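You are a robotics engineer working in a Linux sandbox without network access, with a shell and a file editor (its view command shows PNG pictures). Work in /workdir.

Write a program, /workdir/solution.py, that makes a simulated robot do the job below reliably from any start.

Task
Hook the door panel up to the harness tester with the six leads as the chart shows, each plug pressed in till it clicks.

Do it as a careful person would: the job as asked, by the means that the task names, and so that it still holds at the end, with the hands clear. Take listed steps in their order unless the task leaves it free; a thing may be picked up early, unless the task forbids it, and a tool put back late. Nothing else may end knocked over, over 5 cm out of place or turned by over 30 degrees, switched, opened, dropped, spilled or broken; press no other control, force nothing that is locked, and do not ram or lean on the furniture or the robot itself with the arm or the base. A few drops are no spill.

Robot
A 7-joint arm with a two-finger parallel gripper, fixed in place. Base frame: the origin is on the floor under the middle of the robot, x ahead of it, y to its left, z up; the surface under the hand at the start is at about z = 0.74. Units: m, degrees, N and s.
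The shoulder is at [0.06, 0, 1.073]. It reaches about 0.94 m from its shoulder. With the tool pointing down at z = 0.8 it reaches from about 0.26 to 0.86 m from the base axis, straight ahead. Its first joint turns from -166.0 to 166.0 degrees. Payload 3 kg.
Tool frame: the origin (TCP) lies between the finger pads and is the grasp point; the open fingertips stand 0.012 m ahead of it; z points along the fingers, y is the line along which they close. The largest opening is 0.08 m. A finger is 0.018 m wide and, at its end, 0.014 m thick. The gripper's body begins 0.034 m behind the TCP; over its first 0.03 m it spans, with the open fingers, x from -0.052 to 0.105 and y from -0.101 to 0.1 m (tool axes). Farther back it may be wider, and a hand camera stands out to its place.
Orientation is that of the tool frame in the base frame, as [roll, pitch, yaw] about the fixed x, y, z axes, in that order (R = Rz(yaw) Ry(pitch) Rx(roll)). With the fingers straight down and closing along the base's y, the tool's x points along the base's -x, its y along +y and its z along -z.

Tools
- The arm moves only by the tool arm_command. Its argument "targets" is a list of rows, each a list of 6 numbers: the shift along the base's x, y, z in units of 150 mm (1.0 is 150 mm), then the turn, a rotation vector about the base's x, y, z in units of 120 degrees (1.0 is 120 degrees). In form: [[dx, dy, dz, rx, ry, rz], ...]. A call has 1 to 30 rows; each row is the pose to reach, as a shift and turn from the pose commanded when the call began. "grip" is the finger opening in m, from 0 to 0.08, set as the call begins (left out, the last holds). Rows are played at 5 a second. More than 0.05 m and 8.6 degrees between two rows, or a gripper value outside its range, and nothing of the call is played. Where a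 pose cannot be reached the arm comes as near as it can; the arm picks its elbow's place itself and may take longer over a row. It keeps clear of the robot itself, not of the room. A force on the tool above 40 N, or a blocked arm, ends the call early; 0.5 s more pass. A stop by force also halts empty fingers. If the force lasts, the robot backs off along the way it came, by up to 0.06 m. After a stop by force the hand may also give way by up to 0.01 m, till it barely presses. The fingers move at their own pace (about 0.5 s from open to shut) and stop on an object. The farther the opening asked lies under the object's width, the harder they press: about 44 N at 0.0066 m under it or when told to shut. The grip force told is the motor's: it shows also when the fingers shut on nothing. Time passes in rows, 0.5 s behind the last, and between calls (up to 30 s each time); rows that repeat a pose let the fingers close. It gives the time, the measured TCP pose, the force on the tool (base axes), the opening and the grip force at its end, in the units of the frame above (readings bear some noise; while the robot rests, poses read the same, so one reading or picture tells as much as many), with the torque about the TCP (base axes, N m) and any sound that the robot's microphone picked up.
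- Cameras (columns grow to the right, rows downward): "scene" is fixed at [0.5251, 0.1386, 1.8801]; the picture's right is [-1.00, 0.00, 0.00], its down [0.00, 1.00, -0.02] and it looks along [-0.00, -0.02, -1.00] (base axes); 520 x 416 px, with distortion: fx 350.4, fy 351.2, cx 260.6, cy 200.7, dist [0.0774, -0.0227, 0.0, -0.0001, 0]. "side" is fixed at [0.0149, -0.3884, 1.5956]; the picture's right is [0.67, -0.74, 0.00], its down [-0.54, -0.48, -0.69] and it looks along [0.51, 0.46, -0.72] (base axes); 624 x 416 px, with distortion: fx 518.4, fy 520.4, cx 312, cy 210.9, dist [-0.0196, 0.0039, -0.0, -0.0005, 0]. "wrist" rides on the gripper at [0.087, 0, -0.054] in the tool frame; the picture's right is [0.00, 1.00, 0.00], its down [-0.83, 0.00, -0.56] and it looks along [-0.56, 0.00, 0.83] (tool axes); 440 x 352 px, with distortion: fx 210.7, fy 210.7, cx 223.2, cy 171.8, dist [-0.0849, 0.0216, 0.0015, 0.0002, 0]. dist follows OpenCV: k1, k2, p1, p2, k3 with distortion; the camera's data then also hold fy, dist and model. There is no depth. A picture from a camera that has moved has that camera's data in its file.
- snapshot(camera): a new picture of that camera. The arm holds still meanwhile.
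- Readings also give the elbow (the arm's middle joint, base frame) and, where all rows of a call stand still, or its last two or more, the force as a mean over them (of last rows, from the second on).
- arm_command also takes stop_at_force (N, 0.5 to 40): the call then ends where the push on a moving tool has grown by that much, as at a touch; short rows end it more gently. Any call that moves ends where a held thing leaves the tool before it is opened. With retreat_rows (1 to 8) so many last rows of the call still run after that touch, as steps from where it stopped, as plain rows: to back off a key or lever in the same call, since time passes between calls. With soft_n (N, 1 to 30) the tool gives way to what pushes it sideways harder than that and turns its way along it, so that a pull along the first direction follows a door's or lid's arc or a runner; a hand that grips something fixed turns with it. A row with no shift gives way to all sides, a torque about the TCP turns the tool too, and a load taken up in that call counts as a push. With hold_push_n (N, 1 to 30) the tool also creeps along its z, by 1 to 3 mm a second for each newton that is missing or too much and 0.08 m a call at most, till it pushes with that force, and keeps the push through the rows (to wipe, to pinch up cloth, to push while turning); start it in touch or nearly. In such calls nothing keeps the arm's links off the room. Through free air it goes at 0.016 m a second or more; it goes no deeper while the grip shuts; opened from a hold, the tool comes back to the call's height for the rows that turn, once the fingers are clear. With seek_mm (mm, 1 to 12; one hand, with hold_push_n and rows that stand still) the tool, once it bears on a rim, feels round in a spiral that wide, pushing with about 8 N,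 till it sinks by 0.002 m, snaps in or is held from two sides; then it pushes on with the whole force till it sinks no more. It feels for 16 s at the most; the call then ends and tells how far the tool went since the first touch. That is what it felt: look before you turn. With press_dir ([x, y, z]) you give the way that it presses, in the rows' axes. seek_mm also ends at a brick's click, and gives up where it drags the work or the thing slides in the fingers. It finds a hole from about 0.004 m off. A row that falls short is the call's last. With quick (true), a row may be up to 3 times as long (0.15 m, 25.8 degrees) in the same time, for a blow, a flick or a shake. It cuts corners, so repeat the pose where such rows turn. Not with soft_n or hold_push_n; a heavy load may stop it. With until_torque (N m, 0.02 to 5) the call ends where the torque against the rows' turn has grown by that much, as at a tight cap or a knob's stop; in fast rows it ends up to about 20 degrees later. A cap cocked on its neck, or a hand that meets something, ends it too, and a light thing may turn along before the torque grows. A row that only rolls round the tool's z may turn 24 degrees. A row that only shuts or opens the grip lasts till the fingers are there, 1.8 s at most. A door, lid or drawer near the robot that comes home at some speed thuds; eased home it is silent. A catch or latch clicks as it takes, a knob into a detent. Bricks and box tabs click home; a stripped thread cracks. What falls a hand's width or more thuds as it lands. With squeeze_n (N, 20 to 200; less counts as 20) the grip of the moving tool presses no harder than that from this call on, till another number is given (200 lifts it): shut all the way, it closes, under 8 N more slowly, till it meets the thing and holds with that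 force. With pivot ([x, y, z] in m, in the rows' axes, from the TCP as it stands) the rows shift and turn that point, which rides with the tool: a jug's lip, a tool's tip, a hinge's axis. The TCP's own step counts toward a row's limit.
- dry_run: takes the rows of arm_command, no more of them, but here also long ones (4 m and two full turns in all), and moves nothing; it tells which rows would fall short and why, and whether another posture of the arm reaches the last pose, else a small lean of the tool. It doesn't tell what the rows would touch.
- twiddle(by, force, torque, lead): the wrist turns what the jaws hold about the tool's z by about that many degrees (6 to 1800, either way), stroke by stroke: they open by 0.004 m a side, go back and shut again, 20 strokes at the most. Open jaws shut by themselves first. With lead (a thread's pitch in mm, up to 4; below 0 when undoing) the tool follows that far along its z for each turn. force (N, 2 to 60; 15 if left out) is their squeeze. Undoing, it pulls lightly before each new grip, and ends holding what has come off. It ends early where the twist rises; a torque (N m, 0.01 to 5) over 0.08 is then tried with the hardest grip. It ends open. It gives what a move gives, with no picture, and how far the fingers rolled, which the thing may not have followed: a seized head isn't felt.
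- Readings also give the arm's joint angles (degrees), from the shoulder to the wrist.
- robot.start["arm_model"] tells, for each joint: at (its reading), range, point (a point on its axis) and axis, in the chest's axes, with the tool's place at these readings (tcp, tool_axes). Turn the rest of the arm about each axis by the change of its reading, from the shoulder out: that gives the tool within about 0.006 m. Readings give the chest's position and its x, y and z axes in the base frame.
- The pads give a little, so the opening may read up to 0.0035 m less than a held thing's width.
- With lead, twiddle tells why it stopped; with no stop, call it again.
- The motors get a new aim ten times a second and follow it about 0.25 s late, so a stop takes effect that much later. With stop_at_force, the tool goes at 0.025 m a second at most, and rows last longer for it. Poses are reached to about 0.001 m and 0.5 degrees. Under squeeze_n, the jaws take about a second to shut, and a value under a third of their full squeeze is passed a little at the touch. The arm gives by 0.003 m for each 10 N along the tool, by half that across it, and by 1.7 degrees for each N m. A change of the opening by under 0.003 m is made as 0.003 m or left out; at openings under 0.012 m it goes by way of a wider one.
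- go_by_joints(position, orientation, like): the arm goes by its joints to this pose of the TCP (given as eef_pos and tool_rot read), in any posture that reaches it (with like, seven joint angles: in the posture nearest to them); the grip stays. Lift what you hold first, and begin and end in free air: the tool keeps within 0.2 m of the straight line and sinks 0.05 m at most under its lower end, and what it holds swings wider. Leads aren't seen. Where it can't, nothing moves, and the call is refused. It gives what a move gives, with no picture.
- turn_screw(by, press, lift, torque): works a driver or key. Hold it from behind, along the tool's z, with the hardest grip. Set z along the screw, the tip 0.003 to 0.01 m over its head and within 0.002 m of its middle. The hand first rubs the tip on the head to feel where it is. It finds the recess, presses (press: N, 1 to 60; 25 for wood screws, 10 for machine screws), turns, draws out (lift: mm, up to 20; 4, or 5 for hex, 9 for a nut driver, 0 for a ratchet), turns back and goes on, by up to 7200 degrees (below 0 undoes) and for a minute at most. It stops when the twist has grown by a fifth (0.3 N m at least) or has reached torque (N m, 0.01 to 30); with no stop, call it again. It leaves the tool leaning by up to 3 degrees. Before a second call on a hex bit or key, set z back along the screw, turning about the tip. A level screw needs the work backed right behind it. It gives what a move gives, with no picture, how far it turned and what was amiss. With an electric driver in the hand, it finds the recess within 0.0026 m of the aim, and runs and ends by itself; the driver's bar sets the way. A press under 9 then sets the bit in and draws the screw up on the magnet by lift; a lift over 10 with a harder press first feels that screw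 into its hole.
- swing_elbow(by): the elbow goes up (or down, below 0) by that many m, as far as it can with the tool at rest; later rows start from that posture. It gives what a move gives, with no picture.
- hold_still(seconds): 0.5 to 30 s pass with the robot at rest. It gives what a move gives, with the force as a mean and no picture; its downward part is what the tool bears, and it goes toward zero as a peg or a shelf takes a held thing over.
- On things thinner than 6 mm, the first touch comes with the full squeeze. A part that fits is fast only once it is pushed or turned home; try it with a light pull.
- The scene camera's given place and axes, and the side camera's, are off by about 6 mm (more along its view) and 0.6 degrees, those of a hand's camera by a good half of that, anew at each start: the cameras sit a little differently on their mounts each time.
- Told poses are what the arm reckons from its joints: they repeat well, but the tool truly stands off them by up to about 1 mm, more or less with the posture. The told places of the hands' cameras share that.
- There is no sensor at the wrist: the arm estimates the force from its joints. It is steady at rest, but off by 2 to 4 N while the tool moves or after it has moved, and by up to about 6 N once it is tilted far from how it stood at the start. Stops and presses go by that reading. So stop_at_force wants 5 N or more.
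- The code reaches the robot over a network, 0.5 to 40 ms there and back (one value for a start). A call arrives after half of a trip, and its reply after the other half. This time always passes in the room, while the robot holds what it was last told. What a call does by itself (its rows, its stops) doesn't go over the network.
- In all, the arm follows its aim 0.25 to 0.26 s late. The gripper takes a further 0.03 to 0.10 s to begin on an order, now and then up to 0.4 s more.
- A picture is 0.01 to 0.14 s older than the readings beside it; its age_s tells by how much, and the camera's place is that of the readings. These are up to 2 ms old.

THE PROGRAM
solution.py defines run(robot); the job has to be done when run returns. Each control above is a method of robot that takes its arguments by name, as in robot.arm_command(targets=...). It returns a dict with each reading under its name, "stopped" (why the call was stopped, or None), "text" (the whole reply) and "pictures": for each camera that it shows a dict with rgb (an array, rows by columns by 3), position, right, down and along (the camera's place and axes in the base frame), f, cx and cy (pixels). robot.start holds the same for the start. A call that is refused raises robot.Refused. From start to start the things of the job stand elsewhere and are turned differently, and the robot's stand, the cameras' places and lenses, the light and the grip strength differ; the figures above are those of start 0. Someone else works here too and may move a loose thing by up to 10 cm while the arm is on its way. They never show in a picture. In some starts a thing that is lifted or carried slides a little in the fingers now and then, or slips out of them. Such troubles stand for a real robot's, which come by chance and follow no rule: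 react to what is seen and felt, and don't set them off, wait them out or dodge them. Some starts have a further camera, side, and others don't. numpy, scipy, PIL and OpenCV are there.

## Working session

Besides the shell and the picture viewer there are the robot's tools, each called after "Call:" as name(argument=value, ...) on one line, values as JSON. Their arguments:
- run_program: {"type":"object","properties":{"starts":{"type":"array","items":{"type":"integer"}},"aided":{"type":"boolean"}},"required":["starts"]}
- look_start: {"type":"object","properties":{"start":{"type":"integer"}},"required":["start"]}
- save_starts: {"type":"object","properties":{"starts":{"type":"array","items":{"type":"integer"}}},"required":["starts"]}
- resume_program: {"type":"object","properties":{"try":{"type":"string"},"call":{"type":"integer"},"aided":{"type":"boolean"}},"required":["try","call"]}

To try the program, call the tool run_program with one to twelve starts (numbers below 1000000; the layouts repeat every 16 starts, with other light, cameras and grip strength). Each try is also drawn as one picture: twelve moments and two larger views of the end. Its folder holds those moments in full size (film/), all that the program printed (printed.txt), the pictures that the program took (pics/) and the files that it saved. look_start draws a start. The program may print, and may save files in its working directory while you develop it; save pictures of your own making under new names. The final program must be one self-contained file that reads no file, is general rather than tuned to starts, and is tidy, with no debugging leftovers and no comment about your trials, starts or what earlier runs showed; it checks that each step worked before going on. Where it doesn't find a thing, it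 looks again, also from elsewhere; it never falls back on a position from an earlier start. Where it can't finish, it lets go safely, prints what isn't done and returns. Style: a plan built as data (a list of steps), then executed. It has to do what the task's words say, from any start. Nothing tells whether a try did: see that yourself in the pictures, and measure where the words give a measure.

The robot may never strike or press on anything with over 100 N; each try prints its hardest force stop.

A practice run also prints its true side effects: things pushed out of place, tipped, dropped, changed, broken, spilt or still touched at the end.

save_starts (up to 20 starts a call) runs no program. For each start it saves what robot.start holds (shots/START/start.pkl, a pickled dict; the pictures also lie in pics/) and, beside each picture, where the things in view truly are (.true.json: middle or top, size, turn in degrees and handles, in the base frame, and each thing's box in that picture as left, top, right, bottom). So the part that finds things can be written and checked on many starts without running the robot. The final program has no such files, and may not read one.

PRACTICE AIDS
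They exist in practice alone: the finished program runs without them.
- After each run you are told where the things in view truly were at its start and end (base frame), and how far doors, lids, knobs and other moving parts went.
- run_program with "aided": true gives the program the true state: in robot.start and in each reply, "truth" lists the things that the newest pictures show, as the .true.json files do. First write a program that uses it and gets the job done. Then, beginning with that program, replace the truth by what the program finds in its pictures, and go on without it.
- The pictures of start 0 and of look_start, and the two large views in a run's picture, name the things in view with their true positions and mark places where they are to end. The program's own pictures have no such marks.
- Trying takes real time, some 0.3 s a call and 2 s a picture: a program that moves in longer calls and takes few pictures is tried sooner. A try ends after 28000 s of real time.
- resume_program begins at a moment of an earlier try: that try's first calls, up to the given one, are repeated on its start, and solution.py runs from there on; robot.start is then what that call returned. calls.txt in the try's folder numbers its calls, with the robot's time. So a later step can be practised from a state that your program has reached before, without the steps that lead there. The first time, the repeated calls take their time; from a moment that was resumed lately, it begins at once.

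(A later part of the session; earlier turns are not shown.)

```bash
cd /workdir && cat src/f_bench.py src/h_plan.py && sed -n 1,300p src/g_job.py
```

```text
# ---------------------------------------------------------------- room for the hand

def skin(low, high, step):
    """Points on the surface of a block."""
    axes = [np.linspace(a, b, int(abs(b - a) / step) + 2) for a, b in zip(low, high)]
    points = np.array(list(itertools.product(*axes)))
    return points[(np.isclose(points, low) | np.isclose(points, high)).any(1)]


HAND_BODY = np.vstack([skin((-0.023, -0.101, -0.046), (0.023, 0.101, -0.034), 0.012),     # palm
                       skin((-0.033, -0.103, -0.100), (0.033, 0.103, -0.046), 0.018),
                       skin((-0.054, -0.025, -0.100), (-0.033, 0.025, -0.044), 0.012),    # its back
                       skin((0.060, -0.030, -0.100), (0.106, 0.030, -0.056), 0.012),      # camera
                       skin((-0.05, -0.05, -0.28), (0.05, 0.05, -0.10), 0.03)])           # wrist
FINGER = np.vstack([skin((-0.009, 0, -0.009), (0.009, 0.014, 0.012), 0.007),
                    skin((-0.0105, 0.002, -0.034), (0.0105, 0.025, -0.016), 0.012)])
CABLE = 0.345                       # from plug to plug
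TAIL_REACH = 0.245                  # how far from its socket a lead's other plug can lie
TABLE = (-0.55, -0.2), (0.55, 0.4)  # the part of the table that is worked on, about the panel's sockets


def finger_points(opening):
    return np.vstack([FINGER + Y * opening / 2, (FINGER + Y * opening / 2) * (1, -1, 1)])


class Bench:
    """What stands on the table, and which sockets hold a plug."""

    def __init__(self, tester, panel, chart):
        self.tester, self.panel, self.chart = tester, panel, chart
        self.seated = {}                                        # (box, socket) -> colour
        yaw = panel.place[3] + wrap(tester.place[3] - panel.place[3]) / 2
        self.top = frame((*panel.place[:2], TABLE_Z), turn(Z, yaw))
        self.spots = plane_points(self.top, *(np.arange(low, high, 0.004) for low, high in zip(*TABLE)))
        self.litter = {}                                        # colour -> the spots its lead covers

    @property
    def boxes(self):
        return self.tester, self.panel

    @property
    def middle(self):
        return (self.tester.place[:3] + self.panel.place[:3]) / 2

    @staticmethod
    def bounds(box):
        near, far = DEPTH[box.name]
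        return np.array((-BOX_END, near, -HEIGHT[box.name])), np.array((BOX_END, far, 0))

    def sockets_of(self, colour):
        return [(box, index) for (box, index), other in self.seated.items() if other == colour]

    def anchor(self, colour):
        """Where the lead leaves its plugged end, if it has one."""
        return next((box.sockets[index] + Z * 0.035 for box, index in self.sockets_of(colour)), None)

    def outward(self, point):
        """The direction from the boxes to the end of the table that this point is nearer to."""
        return self.top[:3, 0] * np.copysign(1, apply(inverse(self.top), point)[0])

    def is_amid(self, point):
        """Whether a point lies between the boxes' ends."""
        return abs(apply(inverse(self.top), point)[0]) < BOX_END

    def floor(self, point):
        """The height of what lies under a point."""
        for box in self.boxes:
            (low, high), local = self.bounds(box), apply(inverse(box.pose), point)
            if np.all((low < local)[:2] & (local < high)[:2]):
                return box.place[2]
        return TABLE_Z

    def solids(self):
        """Everything rigid, and whatever may stand beyond the table's ends, as (frame, low corner, high corner)."""
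        width, height = CHART_SIZE
        foot = frame(self.chart[:3, 3], turn(Z, heading(self.chart[:3, 0])))
        solids = [(box.pose, *self.bounds(box)) for box in self.boxes]
        solids += [(self.panel.pose, (-0.17, -0.103, 0), (0.16, -0.058, 0.021)),
                   (self.chart, (-width / 2 - 0.005, 0, -0.03), (width / 2 + 0.005, height + 0.005, 0.008)),
                   (foot, (-width / 2 - 0.005, 0, 0), (width / 2 + 0.005, 0.18, 0.006)),
                   (self.top, (TABLE[1][0], -1, -1), (1, 1, 1)), (self.top, (-1, -1, -1), (TABLE[0][0], 1, 1))]
        return solids + [(box.pose, (SOCKET_X[i] - x, -y, 0), (SOCKET_X[i] + x, y, top)) for box, i in self.seated
                         for x, y, top in ((WIDE / 2, THICK / 2, LONG), (SLEEVE[1], SLEEVE[1], LONG / 2 - SLEEVE[2]))]

    def clearance(self, points):
        """How far the points stay from the things on the table."""
        gaps = []
        for pose, low, high in self.solids():
            local = apply(inverse(pose), points)
            gaps.append(np.maximum(low - local, local - high).max(-1).min())
        return min(gaps)

    def room(self, pose, opening):
        """How far the hand stays from those things and, but for its fingers, from a lying plug."""
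        body, fingers = apply(pose, HAND_BODY), apply(pose, finger_points(opening))
        return min(self.clearance(np.vstack([body, fingers])), body[:, 2].min() - TABLE_Z - 0.012)

    def is_free(self, pose, margin):
        """Whether the open hand is clear of all things and does not reach down between the plugged leads."""
        x, y, z = apply(inverse(self.top) @ pose, finger_points(0.08)).T
        among_cables = self.seated and np.any((np.abs(x) < BOX_END + 0.02) & (np.abs(y - 0.05) < 0.15) & (z < 0.2))
        return not among_cables and self.room(pose, 0.08) > margin

    def note_litter(self, views):
        """Update where the leads lie on the table."""
        spots = self.spots + Z * 0.005
        seen = np.min([view.picture.sample(view.open, spots) for view in views], 0) > 0.9
        for colour in views[0].colour:
            covered = np.min([view.picture.sample(cv2.dilate(view.own(colour), np.ones((3, 3))), spots)
                              for view in views], 0)
            self.litter[colour] = np.where(seen, covered, self.litter.get(colour, 0))

    def clear_place(self, places, ignored):
        """The best of some (cost, place on the table) by how near other leads lie, as (cost, place).
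        A plug that is laid down may be drawn back toward the boxes by its cable."""
        litter = sum(spots for colour, spots in self.litter.items() if colour not in ignored) + 0 * self.spots[..., 0]

        def crowd(place):
            offsets = (self.spots - place + self.outward(place) * 0.025) @ self.top[:3, :2]
            return np.sum(litter * np.exp(-np.sum((offsets / (0.05, 0.033)) ** 2, -1)))

        return min(((cost + 0.02 * crowd(place)
                     + 20 * max(np.linalg.norm(place[:2]) - 0.74, 0.42 - np.linalg.norm(place[:2]), 0)
                     + 20 * max(0.08 - self.clearance(place[None] + Z * 0.003), 0), place)
                    for cost, place in places), key=lambda option: option[0])

    def tail_place(self, box, index, ignored, shunned=None):
        """Where the loose end of a lead that is in this socket can rest, as (cost, place)."""
        socket, places = np.r_[box.sockets[index][:2], TABLE_Z], []
        for angle, short in itertools.product(range(-36, 37, 4), (0, 0.025, 0.05)):
            place = socket + turn(Z, angle) @ self.outward(socket) * (TAIL_REACH - short)
            y = apply(inverse(self.top), place)[1]
            if y > -0.09 and (shunned is None or np.linalg.norm(place - shunned) > 0.04):
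                places.append((abs(angle) / 90 + max(y - 0.08, 0) * 10 + short * 5, place))
        return self.clear_place(places, ignored)

    def lead_place(self, near, ignored, shunned):
        """Where the held plug of a free lead can be laid, as (cost, place)."""
        places = [apply(self.top, (x, y, 0)) for x in (-0.34, -0.28, 0.28, 0.34) for y in np.arange(-0.04, 0.17, 0.03)]
        return self.clear_place([(2 * np.linalg.norm(place - near), place) for place in places
                                 if np.linalg.norm(place - shunned) > 0.04], ignored)

    def mask(self, view):
        """Tell a view where fixed things, or things off the table, may show in a lead's colour."""
        rows, columns = view.open.shape
        pixels = np.stack(np.meshgrid(np.arange(1.5, columns, 4), np.arange(1.5, rows, 4)), -1)
        local = apply(inverse(self.top), view.picture.on_level(pixels, TABLE_Z))[:, :2]
        on_table = np.all((local > TABLE[0]) & (local < TABLE[1]), 1).reshape(pixels.shape[:2])
        for telling in view.telling.values():
            telling *= cv2.resize(on_table.astype(np.float32), (columns, rows))
        width, height = CHART_SIZE
        view.blank(apply(self.chart, block((-width / 2 - 0.005, -0.003, -0.02), (width / 2 + 0.005, height + 0.01, 0))),
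                   view.telling.values())
        view.blank(apply(self.tester.pose, block((-0.17, 0.048, 0), (0.02, 0.086, 0))), [view.telling["blue"]])
        view.blank(apply(self.panel.pose, block((0.06, -0.10, 0), (0.105, -0.06, 0.018))),
                   [view.telling["orange"], view.telling["yellow"]])
        for box in self.boxes:
            low, high = self.bounds(box)
            view.blank(apply(box.pose, block(low - 0.002, high + 0.002)), [view.telling["white"]])


# ---------------------------------------------------------------- the plan

Step = collections.namedtuple("Step", "name action arguments tries")
ROUNDS = 14                         # how often the plan is made anew
PATIENCE = 3600                     # s; after this a step that fails is not begun again


def plugging_steps(job):
    """A step for each empty socket. Inner and short leads go first, and each lead's outer socket,
    so that a loose end never has to lie across plugs that are in."""
    leads = []
    for colour, tester_socket, panel_socket in job.wiring:
        ends = sorted([(job.bench.panel, panel_socket), (job.bench.tester, tester_socket)],
                      key=lambda end: -abs(end[1] - 2.5))
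        leads.append((abs(ends[0][1] - 2.5), abs(tester_socket - panel_socket), colour, ends))
    return [Step(f"{colour} lead into {box.name} socket {index + 1}", job.plug_in, (colour, box, index), 8)
            for _, _, colour, ends in sorted(leads, key=lambda lead: lead[:2])
            for box, index in ends if (box, index) not in job.bench.seated]


def succeeds(job, name, action, *arguments):
    try:
        action(*arguments)
    except (Trouble, job.robot.Refused, ValueError, LookupError, cv2.error) as trouble:
        print(f"{name}: {trouble}")
        return False
    return True


def execute(job, plan):
    """Do the steps in turn; one that fails is begun afresh with an empty hand.
    The rest of the plan is dropped where a plug may have come loose."""
    for step in plan:
        job.tried = []
        for job.attempt in range(step.tries):
            if succeeds(job, step.name, step.action, *step.arguments):
                break
            succeeds(job, "get the hand clear", job.recover)
            if job.arm.pops or job.arm.state["clock"] > PATIENCE:
                return
        if job.arm.pops or job.tugged:
            return


def run(robot):
    job = Job(robot)
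    execute(job, [Step("survey the bench", job.survey, (), 3)])
    if job.bench:
        execute(job, [Step("look for the leads", job.scan_table, (), 2)])
        for _ in range(ROUNDS):
            if (plugging_steps(job) or job.arm.pops or job.tugged) and job.arm.state["clock"] < PATIENCE:
                execute(job, plugging_steps(job))
                execute(job, [Step("check the sockets", job.inspect, (), 2)])
    execute(job, [Step("park the hand", job.park, (), 2)])
    undone = [step.name for step in plugging_steps(job)] if job.bench else ["all of the job"]
    print("Not done: " + "; ".join(undone) if undone else "All twelve plugs have clicked home.")


# ---------------------------------------------------------------- the job

CRUISE_Z = TABLE_Z + 0.26           # the tool passes over the plugged leads at this height
SNAG_Z = TABLE_Z + 0.19             # below this the hand can be caught in them
HANG_Z = TABLE_Z + CABLE + 0.05     # a lead hangs clear of the table from this height
HANG_OFF = 0.05                     # and this far behind the held plug
UPRIGHT = 4.0                       # a plug is stood up to this angle from the fingers' line
SLANT = 30.0                        # and can be plugged in up to this one
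LIGHT_GRIP, FIRM_GRIP = 20, 200
LIGHT_PUSH, FIRM_PUSH = 12, 28
FINGERTIP = 0.0127                  # ahead of the tool's origin
SKIM = 0.0012                       # the plug's nose passes this far over a box
FLUSH = 0.0007                      # a plug that stands higher than this may have a cable under it
PROUD = 0.0013                      # one that stands higher than this is not right home
LATCHED = 0.0042                    # and one that stands higher than this has come out of its catch
ENTRIES = 4                         # how often a plug is put in to get it flush


def cheapest(options, extra):
    """The best of some (cost, thing), where extra(thing) is a further cost that is slow to find."""
    best = (np.inf, None)
    for cost, thing in sorted(options, key=lambda option: option[0]):
        if cost >= best[0]:
            break
        best = min(best, (cost + extra(thing), thing), key=lambda option: option[0])
    return best[1]


def backed(pose, by):
    """A tool pose drawn back along its fingers."""
    return pose @ frame(Z * -by)


def is_plug(opening):
    return THICK - 0.002 < opening < WIDE + 0.0012


class Job:
    """The robot's actions, and what it has learnt about the bench."""

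    def __init__(self, robot):
        self.robot, self.arm = robot, Arm(robot)
        self.bench = self.balance = self.wiring = None
        self.lead = self.hold = None                            # the colour in work, and its plug in the fingers
        self.last_seen = {}                                     # colour -> where a loose plug lay
        self.views = []                                         # the newest pair of views
        self.attempt = 0                                        # how often the present step has failed
        self.tried = []                                         # the grasps tried on a plug as it lies now
        self.entries = collections.Counter()                    # how often a plug has been brought to a socket
        self.unsure = set()                                     # the sockets where one may be standing loose
        self.tugged = set()                                     # and those where its lead has been pulled at

    # ------------------------------------------------------------ moving and looking

    def move(self, *goals, **options):
        """A move through free air."""
        why = self.arm.go(*goals, **options)
        if why:
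            raise Trouble(f"the arm stopped: {why}")
        if np.linalg.norm(self.arm.position - goals[-1][:3, 3]) > 0.006:
            raise Trouble("the arm fell short")

    def travel(self, goal, **options):
        """Up, across and down to the goal with an empty hand."""
        start = self.arm.pose
        floor = max(start[2, 3], goal[2, 3])
        for z in (floor, max(floor, CRUISE_Z), max(floor, CRUISE_Z + 0.1)):
            above = self.arm.across(start, goal, z, 0.035)
            if not self.bench or all(self.bench.is_free(pose, 0.015) for pose in above[1:]):
                break
        self.move(*above, goal, goal, **options)

    def park(self):
        """Take the hand high above the bench, with the arm in its plain posture."""
        azimuth = heading(self.bench.top[:3, 3] if self.bench else self.arm.position)
        home = hand(turn(Z, azimuth) @ (0.56, 0, TABLE_Z + 0.41), azimuth)
        try:
            self.travel(home)
        except Trouble:
            if self.arm.state["stopped"] or not self.arm.twisted:
                raise
        if self.arm.twisted:
            self.arm.untwist(home)

    def snap(self):
        """A picture from the hand; it also keeps the boxes' places up to date."""
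        picture = self.arm.snap()
        for box in self.bench.boxes:
            follow(picture, box)
        return picture

    def view(self):
        view = View(self.snap(), self.balance)
        self.bench.mask(view)
        pose, half = self.arm.pose, self.arm.opening / 2
        view.blank(apply(pose, block((-0.03, -0.1, -0.05), (0.027, 0.1, -0.033))), [view.open])
        for side in (-1, 1):
            finger = taper(-0.034, (0.012, 0.014), 0.013, (0.010, 0.008)) + Y * (half + 0.0075)
            finger[0::2, 1] += 0.006
            view.blank(apply(pose, finger * (1, side, 1)), [view.open])
        return view

    def look_at(self, target, distance, turned=0, tilt=15):
        """Two views of a place on the table, from points well apart."""
        options = []
        for facing, less, further in itertools.product((0, -40, 40, 80, -80), range(0, tilt + 16, 15),
                                                       (0, 0.04, 0.08, 0.14)):
            centre = self.arm.viewpoint(target, distance + further, heading(target) + facing, tilt - less)
            pair = [shifted(centre, centre[:3, 1] * side * 0.3 * distance) for side in (-1, 1)]
            options.append((abs(facing - turned) / 80 + less / 40 + further * 12, pair))

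        def extra(pair):
            free = all(self.bench.is_free(pose, 0.02) for pose in pair)
            return sum(map(self.arm.strain, pair)) if free else np.inf

        pair = cheapest(options, extra)
        if pair is None:
            raise Trouble("there is no place to look from")
        self.views = []
        for pose in sorted(pair, key=lambda pose: np.linalg.norm(pose[:3, 3] - self.arm.position)):
            self.travel(pose, grip=0.08)
            self.views.append(self.view())
        self.bench.note_litter(self.views)

    # ------------------------------------------------------------ getting to know the bench

    def rough_boxes(self):
        """Find both boxes: where the fixed cameras show a row of sockets, else all round."""
        places = [(box.place[:3], box.away) for data in self.robot.start["pictures"].values()
                  for score, box, _ in socket_rows(Picture(data), "tester")[:2] if score > 0.7]
        places = places[:2] + [(apply(frame(Z * TABLE_Z, turn(Z, a)), X * 0.58), a) for a in (0, 40, -40, 75, -75)]
        for place, away in places[self.attempt:]:
            self.travel(self.arm.viewpoint(place, 0.36, away, 15), grip=0.08)
            picture = self.arm.snap()
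            boxes = find_boxes(picture)
            if boxes:
                return picture, boxes
        raise Trouble("the tester and the panel were not found")

    def survey(self):
        """Measure the boxes, the hand camera's mounting and the chart's place; read the chart."""
        overview, (tester, panel) = self.rough_boxes()
        gap, pictures = (tester.place[:3] + panel.place[:3]) / 2, [overview]
        for along, facing, tilt in ((0, 165, 12), (-0.03, 80, 0), (0, 0, 0), (0.03, -65, 22)):
            self.travel(self.arm.viewpoint(gap + tester.pose[:3, 0] * along, 0.21, tester.away + facing, tilt))
            pictures.append(self.arm.snap())
        self.travel(self.arm.viewpoint(apply(panel.pose, Y * -0.03), 0.2, panel.away, 20))
        labels = self.arm.snap()
        pictures.append(labels)
        self.arm.correction = adjust(pictures, (tester, panel))
        for box in (tester, panel):
            prints = np.ma.masked_invalid([top_print(picture, box) for picture in pictures])
            box.face = np.float32(np.ma.median(prints, 0).filled(0))
        paper = labels.sample(labels.rgb, plane_points(panel.pose, np.arange(-0.16, 0.16, 0.001),
                                                       np.arange(-0.04, -0.027, 0.001))).reshape(-1, 3)
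        white = paper[paper.sum(1) > np.percentile(paper.sum(1), 70)].mean(0)
        self.balance = white.mean() / white
        for along in (0, -0.1, 0.1):
            self.travel(self.arm.viewpoint(apply(tester.pose, (along, 0.23, 0.1)), 0.34, tester.away, -25))
            try:
                sheet = self.arm.snap()
                chart = find_chart(sheet, tester)
                self.wiring = read_chart(sheet, chart, labels, panel)
                self.bench = Bench(tester, panel, chart)
                return
            except Trouble as trouble:
                print(f"{trouble}; looking from elsewhere")
        raise Trouble("the chart could not be read")

    def loose_plugs(self, colour, around, reach):
        """The unplugged plugs of this colour in the newest views."""
        seated = [box.sockets[index] + Z * LONG / 2 for box, index in self.bench.sockets_of(colour)]
        plugs = [pose for _, pose in find_plugs(self.views, colour, around, reach)
                 if all(np.linalg.norm(pose[:3, 3] - place) > 0.025 for place in seated)][:2 - len(seated)]
        if plugs:
            self.last_seen[colour] = np.mean([pose[:3, 3] for pose in plugs
                                              if np.linalg.norm((pose - plugs[0])[:3, 3]) < 0.12], 0)
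        return plugs

    def scan_table(self):
        """Note where the leads lie."""
        for side in (1, -1):
            place = apply(self.bench.top, (0.3 * side, 0.07, 0))
            self.look_at(place, 0.36)
            for colour, _, _ in self.wiring:
                if colour not in self.last_seen:
                    self.loose_plugs(colour, place, 0.27)

    def locate(self):
        """Look for the lead's loose plugs: where they were, then all over the table."""
        places = [apply(self.bench.top, (x, y, 0)) for x, y in
                  ((-0.3, 0.07), (0.3, 0.07), (0, 0.03), (-0.45, 0), (0.45, 0), (-0.25, 0.2), (0.25, 0.2))]
        if self.lead in self.last_seen:
            places.sort(key=lambda place: np.linalg.norm(place - self.last_seen[self.lead]))
            places.insert(0, None)
        turned = (0, 40, -40, 80)[self.attempt % 4]
        for place in places:
            try:
                if place is not None:
                    self.look_at(place, 0.36, turned)
                    if not self.loose_plugs(self.lead, place, 0.27):
                        continue
                for _ in range(2):
                    place = self.last_seen[self.lead]
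                    self.look_at(place, 0.23, turned)
                    plugs = self.loose_plugs(self.lead, place, 0.15)
                    if not plugs or np.linalg.norm(self.last_seen[self.lead] - place) < 0.06:
                        break
                if plugs:
                    return plugs
            except Trouble as trouble:
                print(f"{trouble}; looking from elsewhere")
        self.last_seen.pop(self.lead, None)
        raise Trouble(f"no loose {self.lead} plug was found")

    # ------------------------------------------------------------ picking a plug up

    def set_on(self, pose, opening, floor, clutter):
        """A grasp raised until the fingers clear the floor, and its cost by what lies there or failed there."""
        fingers = apply(pose, finger_points(opening))
        rise = max(floor - fingers[:, 2].min(), 0)
        pose, fingers = shifted(pose, Z * rise), fingers + Z * rise
        low = fingers[fingers[:, 2] < floor + 0.014][None]
        crowd = np.min([picture.sample(mask, low) for picture, mask in clutter], 0).sum() if low.size else 0
        again = sum(np.exp(-np.linalg.norm((pose - other)[:3, 3]) / 0.02 - np.linalg.norm((pose - other)[:3, :3]))
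                    for other in self.tried)
        return pose, crowd / 8 + rise * 60 + 1.5 * again

    def awkwardness(self, pose, opening):
        """The cost of coming down to a grasp, by the room and the strain; infinite where it cannot be done."""
        room = min(self.bench.room(backed(pose, by), opening) for by in (0.003, 0.05))
        if room < 0.003:
            return np.inf
        return max(0.01 - room, 0) * 50 + max(self.arm.strain(pose), self.arm.strain(backed(pose, 0.05)))

    def grasps(self, plug, narrow_cost):
        """Ways to take a plug, as (cost, (tool pose, hold, opening, plug))."""
        clutter = [(view.picture, view.clutter()) for view in self.views]
        floor = self.bench.floor(plug[:3, 3]) + 0.0012
        for wide, flip, angle, roll, skew in itertools.product(
                (True, False), (0, 180), range(-90, 91, 10), (0, -12, 12, -22, 22, -34, 34), (0, -14, 14)):
            hold = Hold((0.002 * np.sign(angle), 0, 0.004) + turn(Y, angle)[:, 2] * 0.003, angle, wide)
            pose = (plug @ frame(rotation=turn(Z, flip + roll)) @ inverse(hold.pose)
                    @ frame(rotation=turn(Z, skew)))
            lean = angle_between(pose[:3, 2], -Z)
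            if lean > 42:
                continue
            opening = hold.width + 0.009 + 0.0002 * abs(roll) + 0.0004 * abs(skew)
            rise = floor - apply(pose, finger_points(opening))[:, 2].min()
            noseward = np.clip(rise - 0.005 + 0.00025 * abs(roll), 0, 0.006)    # a shallow grip slides back
            pose, cost = self.set_on(shifted(pose, plug[:3, 2] * noseward), opening, floor, clutter)
            hold.middle = apply(inverse(pose), plug[:3, 3]) * (1, 0, 1)
            cost += (max(abs(angle) - 15, 0) / 50 + (abs(roll) / 20) ** 2 + abs(skew) / 14 + lean / 150
                     + 1.2 * (angle < 0) + narrow_cost * (not wide) + max(150 - hold.overlap, 0) / 45)
            if hold.middle[2] < 0.0175:
                yield cost, (pose, hold, opening, plug)

    def best_grasp(self, plugs, box, index):
        """The best way to take one of the plugs for this socket, or None where the hand has no room."""
        narrow = self.insertion(Hold((-0.005, 0, 0.012), UPRIGHT + 6, False), box, index, box.place[:3])
        options = [option for plug in plugs for option in self.grasps(plug, 4.0 * (narrow is None))]
        return cheapest(options, lambda grasp: self.awkwardness(grasp[0], grasp[2]))

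    def come_round(self, pose, hold, opening):
        """Bring the open fingers round a plug: from above or, if something lies beside it, along its length."""
        above = backed(pose, 0.025)
        self.move(above)
        if self.arm.touch(pose):
            return
        for way in np.array((-0.03, 0.03)) * hold.side:
            aside = unit(pose[:3, 0] * (1, 1, 0)) * way
            if self.awkwardness(shifted(pose, aside), opening) < np.inf:
                self.move(backed(self.arm.pose, 0.015), shifted(above, aside), step=0.015)
                if self.arm.touch(shifted(pose, aside)) and self.arm.touch(pose):
                    return
        raise Trouble("something was in the way")

    def pick(self, grasp, plugs):
        pose, hold, opening, plug = grasp
        self.tried.append(pose)
        for x, y, _ in apply(inverse(pose), [other[:3, 3] for other in plugs]):
            if abs(x) < 0.025 and 0.02 < abs(y) < opening / 2 + 0.025:
                pose = pose @ frame(Y * -np.copysign(0.002, y))
        self.travel(backed(pose, 0.05), grip=opening)
        score, seen = PlugFit([self.view()], self.lead).near(plug)
        if score < 0.3 or np.linalg.norm((seen - plug)[:3, 3]) > 0.007:
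            raise Trouble("the plug is no longer where it lay")
        self.come_round(seen @ inverse(plug) @ pose, hold, opening)
        self.arm.play([self.arm.pose], grip=0.0, squeeze_n=LIGHT_GRIP)
        width = self.arm.opening
        if not THICK - 0.002 < width < np.hypot(THICK, WIDE) + 0.001:
            raise Trouble(f"the fingers closed to {width:.4f} m, which is no plug")
        self.hold = Hold(hold.middle, hold.angle, width > (THICK + WIDE) / 2 - 0.0003)
        self.move(shifted(self.arm.pose, Z * 0.06), step=0.02)
        self.hold.wide = self.arm.opening > (THICK + WIDE) / 2 - 0.0003
        self.measure(beyond=10)

    def pinch(self, plug):
```

```bash
cd /workdir && sed -n 300,600p src/g_job.py
```

```text
    def pinch(self, plug):
        """Take the lead by its cable, close to a plug that the hand cannot get at."""
        centre, views, opening, options = plug[:3, 3], self.views, 0.022, []
        self.look_at(centre, 0.23, tilt=45)
        clutter = [(view.picture, view.clutter()) for view in views]
        for point, direction in cable_runs(views + self.views, self.lead, centre, 0.13):
            apart = np.linalg.norm(point - centre)
            for flip, tilt in itertools.product((0, 180), (0, 20, -20, 35, -35) if 0.035 < apart < 0.12 else ()):
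                pose, cost = self.set_on(backed(hand(point, direction + flip, tilt), 0.006), opening,
                                         self.bench.floor(point) + 0.0005, clutter)
                options.append((cost + apart * 15 + abs(tilt) / 50 + 3 * max(plug[:3, 2] @ unit(point - centre), 0), pose))
        pose = cheapest(options, lambda pose: self.awkwardness(pose, opening))
        if pose is None:
            raise Trouble("the hand has no room to take the lead")
        self.tried.append(pose)
        self.travel(backed(pose, 0.05), grip=opening)
        self.move(backed(pose, 0.025))
        self.arm.touch(pose)
        self.arm.play([self.arm.pose], grip=0.0, squeeze_n=LIGHT_GRIP)
        if not 0.0008 < self.arm.opening < 0.009:
            raise Trouble("the fingers missed the cable")
        ahead = np.copysign(np.linalg.norm(centre - pose[:3, 3]), apply(inverse(pose), centre)[0])
        self.hold = Hold((ahead, 0, 0.004), np.copysign(90, ahead), True)
        self.pull(shifted(self.arm.pose, Z * 0.06))

    def measure(self, beyond=0):
        """See how the plug sits in the fingers, heeding turns beyond so many degrees; returns the picture."""
        if not is_plug(self.arm.opening):
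            raise Trouble(f"the fingers stand at {self.arm.opening:.4f} m: the plug is askew or has slipped out")
        picture = self.snap()
        match, seen = fit_hold(picture, self.arm.pose, self.lead, self.balance, self.hold)
        change = max(abs(seen.angle - self.hold.angle), np.linalg.norm(seen.middle - self.hold.middle) / 0.0005)
        if match > 0.26 and self.hold.angle > -40 and change > beyond:
            self.hold = seen
        return picture

    # ------------------------------------------------------------ standing a plug up

    def walls(self):
        """Top edges to lever a plug's nose against, as (point, outward direction, cost of being near the sockets)."""
        for box, y, cost in ((self.bench.tester, 0.065, 0), (self.bench.tester, 0.03, 0.4), (self.bench.tester, 0.0, 0.7),
                             (self.bench.panel, -0.035, 0.7)):
            for side in (-1, 1):
                yield apply(box.pose, (side * BOX_END, y, 0)), box.pose[:3, 0] * side, cost

    def levering(self, edge, outward, lean, skew):
        """Tool poses that swing the held plug into line by leaning its nose on a wall, and the new hold."""
        hold, sign = self.hold, self.hold.side
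        axis = hold.pose[:3, 2]
        lever = (hold.tip - Z * 0.003) @ axis + 0.005
        pivot = hold.tip - axis * lever
        outward = turn(Z, skew) @ outward
        half, across = (0.0035, 0.005) if hold.wide else (0.005, 0.0035)
        edge = edge + outward * across * abs(np.tan(np.radians(skew)))
        lean = min(lean, abs(hold.angle) - UPRIGHT)
        slants = np.linspace(abs(hold.angle) - lean, UPRIGHT, int((abs(hold.angle) - lean - UPRIGHT) / 4) + 2)
        stages = [(slant, lean) for slant in slants] + [(UPRIGHT, a) for a in np.linspace(lean, 0, int(lean / 4) + 2)]
        poses = []
        for slant, tilt in stages:
            sin, cos = np.sin(np.radians(slant)), np.cos(np.radians(slant))
            depth = np.interp(slant, (UPRIGHT, 60), (0.008, 0.015))
            place = edge + outward * (lever * sin + half * cos) + Z * (lever * cos - depth)
            poses.append(hand(place, heading(outward * sign), -sign * tilt) @ frame(-pivot))
        after = Hold(pivot + turn(Y, sign * UPRIGHT)[:, 2] * (lever - TIP), sign * UPRIGHT, hold.wide, sign)
        return [shifted(poses[0], outward * 0.006)] + poses, after, outward

    def stand_up(self):
        """Turn the held plug until it points along the fingers."""
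        anchor, options = self.bench.anchor(self.lead), []
        for (edge, outward, cost), lean, skew in itertools.product(self.walls(), (24, 16, 8, 0), (0, -25, 25)):
            if anchor is None or np.linalg.norm(edge - anchor) < CABLE - 0.085:
                cost += (np.linalg.norm(edge - self.arm.position) * 5 + (24 - lean) / 40 + abs(skew) / 50
                         + max(abs(self.hold.angle) - lean - 75, 0) / 10)
                options.append((cost + 3 * (outward @ self.bench.outward(self.arm.position) < 0),
                                self.levering(edge, outward, lean, skew)))

        def extra(option):
            poses = option[0]
            if min(self.bench.room(pose, self.hold.width) for pose in poses[::3] + poses[-1:]) < 0.003:
                return np.inf
            return max(self.arm.strain(poses[0]), self.arm.strain(poses[-1]))

        best = cheapest(options, extra)
        if best is None:
            raise Trouble("there is no wall to stand the plug up against")
        poses, after, outward = best
        self.carry(shifted(poses[0], Z * 0.03 + outward * 0.008), TABLE_Z + 0.15)
        if not self.arm.touch(poses[0]):
            raise Trouble("something was in the way")
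        self.move(*poses[1:], squeeze_n=LIGHT_GRIP)
        self.hold = after
        self.move(shifted(self.arm.pose, outward * 0.004), shifted(self.arm.pose, outward * 0.008 + Z * 0.012))
        self.climb_out()
        self.measure()

    # ------------------------------------------------------------ carrying a lead

    @property
    def leash(self):
        """How far the hand may take a lead from its plugged end."""
        return CABLE - 0.085 - abs(self.hold.middle[0])

    def ceiling(self, position):
        """How high the hand may take the held lead at this place."""
        anchor = self.bench.anchor(self.lead)
        if anchor is None:
            return np.inf
        return anchor[2] + np.sqrt(max(self.leash ** 2 - np.linalg.norm((position - anchor)[:2]) ** 2, 0))

    def carry(self, goal, z, **options):
        """Take the held plug over to a goal at about this height, as far as its lead allows."""
        start = self.arm.pose
        for z in (max(z, goal[2, 3]), max(CRUISE_Z, goal[2, 3])):
            across = self.arm.across(start, goal, z, 0.025)
            if min(self.bench.room(pose, WIDE) for pose in across) > 0.01:
                break
        for pose in across:
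            pose[2, 3] = min(z, max(self.ceiling(pose[:3, 3]), min(start[2, 3], goal[2, 3])))
        self.move(*across, goal, step=0.03, **options)

    def lay_tail(self, place, goal):
        """Lift a free lead clear, lay its hanging end at a place, and come down to the goal."""
        start = self.arm.pose
        over = frame(place + unit(goal[:3, 0] * (1, 1, 0)) * HANG_OFF * self.hold.side, goal[:3, :3])
        z = HANG_Z + 0.17 * (np.linalg.norm((start - over)[:2, 3]) > 0.25)
        if self.bench.is_amid(start[:3, 3]) and self.arm.go(self.arm.at_height(start, HANG_Z), stop_at_force=10):
            raise Trouble("the lead did not come clear of the others")
        self.move(self.arm.at_height(start, HANG_Z), *self.arm.across(start, over, z, 0.027), step=0.03)
        way = goal[:3, 3] - over[:3, 3]
        level = unit(way * (1, 1, 0))
        arc = [shifted(over, radius * (level * np.cos(a) + Z * np.sin(a)))
               for a, radius in zip(np.linspace(np.pi / 2, np.arctan2(way[2], way @ level), 12),
                                    np.linspace(CABLE - 0.06, np.linalg.norm(way), 12))]
        self.move(*(self.arm.at_height(pose, pose[2, 3]) for pose in arc), goal, step=0.025)

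    def put_down(self):
        """Lay the held plug on a clear part of the table, away from where it lay."""
        sockets = self.bench.sockets_of(self.lead)
        shunned = np.r_[(self.tried[-1] if self.tried else self.arm.pose)[:2, 3], TABLE_Z]
        if sockets:
            anchor, place = self.bench.anchor(self.lead), self.bench.tail_place(*sockets[0], [self.lead], shunned)[1]
            nose = heading(place - anchor)
        else:
            place = self.bench.lead_place(self.arm.position, [self.lead], shunned)[1]
            nose = heading(-self.bench.outward(place))
        topple, options = not self.hold.wide and abs(self.hold.angle) < SLANT, []
        for swing, lean in itertools.product(range(-135, 181, 45), (30, 15, 0)):
            tilt = np.clip(90 - abs(self.hold.angle), 0, lean) * self.hold.side
            facing, cost = nose + swing + 180 * (self.hold.side > 0), abs(swing) / 90 - abs(tilt) / 60
            if topple:
                facing, tilt, cost = nose + swing, -self.hold.angle, abs(abs(swing) - 90) / 30
            pose = hand(place + Z * (0.05 + 0.011 * topple), facing, tilt) @ frame(-self.hold.middle)
            taut = max(np.linalg.norm((pose[:3, 3] - anchor)[:2]) - self.leash, 0) if sockets else 0
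            options.append((cost + 100 * taut, pose))
        goal = cheapest(options, lambda pose: self.awkwardness(shifted(pose, Z * -0.035), 0.03))
        if goal is None:
            goal = hand(place + Z * 0.06, heading(place))
        if sockets:
            self.carry(goal, CRUISE_Z, stop_at_force=10)
        else:
            self.lay_tail(place + self.bench.outward(place) * 0.14, goal)
        self.last_seen[self.lead], self.tried = place, []
        self.arm.touch(shifted(goal, Z * -0.035))
        if topple:
            self.release()
            way = self.arm.pose[:3, 1] * -np.sign(self.arm.pose[:3, 1] @ turn(Z, nose)[:, 0])
            self.arm.touch(shifted(self.arm.pose, way * 0.025))

    def lower(self):
        """Bring what is held straight down, as far as there is room."""
        poses = (shifted(self.arm.pose, Z * -drop) for drop in np.arange(0, self.arm.position[2] - TABLE_Z - 0.04, 0.02))
        self.arm.touch(self.arm.pose, *itertools.takewhile(lambda pose: self.bench.room(pose, 0.03) > 0.015, poses))

    def release(self):
        """Open the fingers a little."""
        if self.arm.opening < WIDE + 0.003 or self.hold:
            self.arm.play([self.arm.pose], grip=max(self.arm.opening, THICK) + 0.012)
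        self.hold = None

    def pull(self, goal, force=8, step=0.04):
        """A move that ends where the hand is held back, which may loosen the lead; returns whether it ran freely."""
        stopped = self.arm.go(goal, step=step, stop_at_force=force)
        if stopped and self.bench:
            self.tugged.update(self.bench.sockets_of(self.lead))
        return not stopped

    def wriggle(self, opening):
        """Dip the empty hand and move its fingers, so that a loop that hangs on one of them drops off."""
        spare = self.arm.position[2] - (self.bench.floor(self.arm.position) + LONG + FINGERTIP + 0.004)
        self.arm.touch(shifted(self.arm.pose, Z * -np.clip(spare, 0, 0.03)))
        for width in np.arange(opening, 0.025, -0.005):
            if self.bench.room(self.arm.pose, width) > 0.002:
                self.arm.play([self.arm.pose] * 3, grip=width)
                return

    def shed(self, facing):
        """Give a loop that has caught the camera some slack, and turn the hand about the camera to this facing."""
        camera = self.arm.told_mount[:3, 3]
        x, y, _ = apply(inverse(self.bench.top) @ self.arm.pose, camera)
        inward = np.array((np.clip(x, -0.08, 0.08) - x, 0.05 - y, 0))
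        place = apply(self.bench.top, (x, y, 0.185) + inward * 0.05 / max(np.linalg.norm(inward), 0.05))
        azimuth, now, _ = self.arm.parts(self.arm.pose)
        poses = (hand(place, step) @ frame(-camera)
                 for step in np.linspace(now, np.clip(facing, azimuth - 120, azimuth + 210), 20))
        self.arm.touch(self.arm.pose, *itertools.takewhile(lambda pose: self.bench.room(pose, WIDE) > 0, poses))

    def rises(self, force):
        """Raise the hand upright, pulling no harder than this; returns whether it is above the plugged leads."""
        z = min(SNAG_Z, self.ceiling(self.arm.position)) if self.hold else CRUISE_Z
        for _ in range(2):
            if self.arm.position[2] < z - 0.01:
                upright = hand(self.arm.position, self.arm.parts(self.arm.pose)[1])
                self.pull(self.arm.at_height(upright, z), force)
        return self.arm.position[2] > z - 0.01

    def climb_out(self):
        """Raise the hand out of the plugged leads; an empty one is freed of any loop that it catches."""
        facing, remedies = self.arm.parts(self.arm.pose)[1], []
        if self.bench and not self.hold:
            remedies = [(self.wriggle, 0.08), (self.wriggle, 0.03)]
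            for swing in (100, -100, 170, -170):
                remedies += [(self.shed, facing + swing), (self.wriggle, 0.08 if swing > 0 else 0.03)]
        for remedy, argument in remedies:
            if self.rises(8):
                return
            remedy(argument)
        if not self.rises(8 if self.hold else 25):
            raise Trouble("the hand is caught in the leads")

    def let_go(self):
        """Open the fingers and raise the hand."""
        self.release()
        if self.bench and self.arm.position[2] < SNAG_Z and not self.pull(backed(self.arm.pose, 0.035), step=0.0025):
            self.wriggle(0.08)
        self.climb_out()

    def recover(self):
        """Get the hand empty and clear after a step that failed, and see whether the boxes have stayed put."""
        if self.arm.slipped:
            self.arm.play([self.arm.pose] * 5)
        self.arm.ease()
        if self.hold and self.arm.opening > 0.0008:
            try:
                self.climb_out()
                self.put_down()
            except Trouble as trouble:
                print(f"while putting the lead down: {trouble}")
                self.lower()
        if self.hold and self.tried:
            self.last_seen[self.lead], self.tried = np.r_[self.arm.position[:2], TABLE_Z], []
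        self.let_go()
        if self.arm.twisted:
            self.park()
        if self.bench:
            self.look_at(self.bench.middle, 0.3)

    # ------------------------------------------------------------ plugging in

    def insertion(self, hold, box, index, toward):
        """The tool pose with the plug's tip at the socket's mouth, or None where there is no room."""
        options, near = [], np.linalg.norm(self.arm.position - box.sockets[index]) < 0.11
        for facing in box.away + np.array((0, 180) if hold.wide else (90, -90)):
            pose = hand(box.sockets[index], facing, -hold.angle) @ frame(-hold.tip)
            if abs(hold.angle) < SLANT and self.bench.room(shifted(pose, -Z * 0.005), hold.width + 0.002) > 0:
                tail = turn(Z, facing)[:, 0] * hold.side
                swing = abs(self.arm.parts(pose)[1] - self.arm.parts(self.arm.pose)[1])
                options.append((swing / (30 if near else 250) - 0.3 * tail @ unit(toward - pose[:3, 3]), pose))
        return cheapest(options, self.entanglement)

    def entanglement(self, pose):
        """The cost of a pose at a socket: the arm's strain, and more if the camera is among plugged leads."""
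        camera = (pose @ self.arm.told_mount)[:3, 3]
        among = any(np.linalg.norm((box.sockets[index] - camera)[:2]) < 0.06 for box, index in self.bench.seated)
        return self.arm.strain(pose) + 1.0 * among

    def fetch(self, box, index):
        """Take a loose plug of the lead and stand it up for this socket."""
        plugs = self.locate()
        grasp = None if self.tried and self.attempt % 3 == 2 else self.best_grasp(plugs, box, index)
        if grasp is None:
            ends = [end for end in self.bench.sockets_of(self.lead) if self.entries[end] < ENTRIES]
            if ends and self.bench.is_amid(plugs[0][:3, 3]):
                self.lay_anew(*ends[0])
            else:
                self.pinch(plugs[0])
            raise Trouble("the plug has to be laid elsewhere first")
        self.pick(grasp, plugs)
        for enough in (SLANT - 10, SLANT - 3, SLANT - 3):
            if abs(self.hold.angle) > enough:
                self.stand_up()

    def bring(self, box, index):
        """Bring the held plug over the socket; where the lead's other end is loose, it is laid aside on the way."""
        toward = self.slack_side(box, index)
        pose = self.insertion(self.hold, box, index, toward)
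        if pose is None or self.hold.overlap < 5:
            raise Trouble("held like this, the plug cannot go into its socket")
        if self.bench.sockets_of(self.lead):
            self.carry(shifted(pose, Z * 0.045), CRUISE_Z - 0.02)
        else:
            self.last_seen[self.lead] = toward
```

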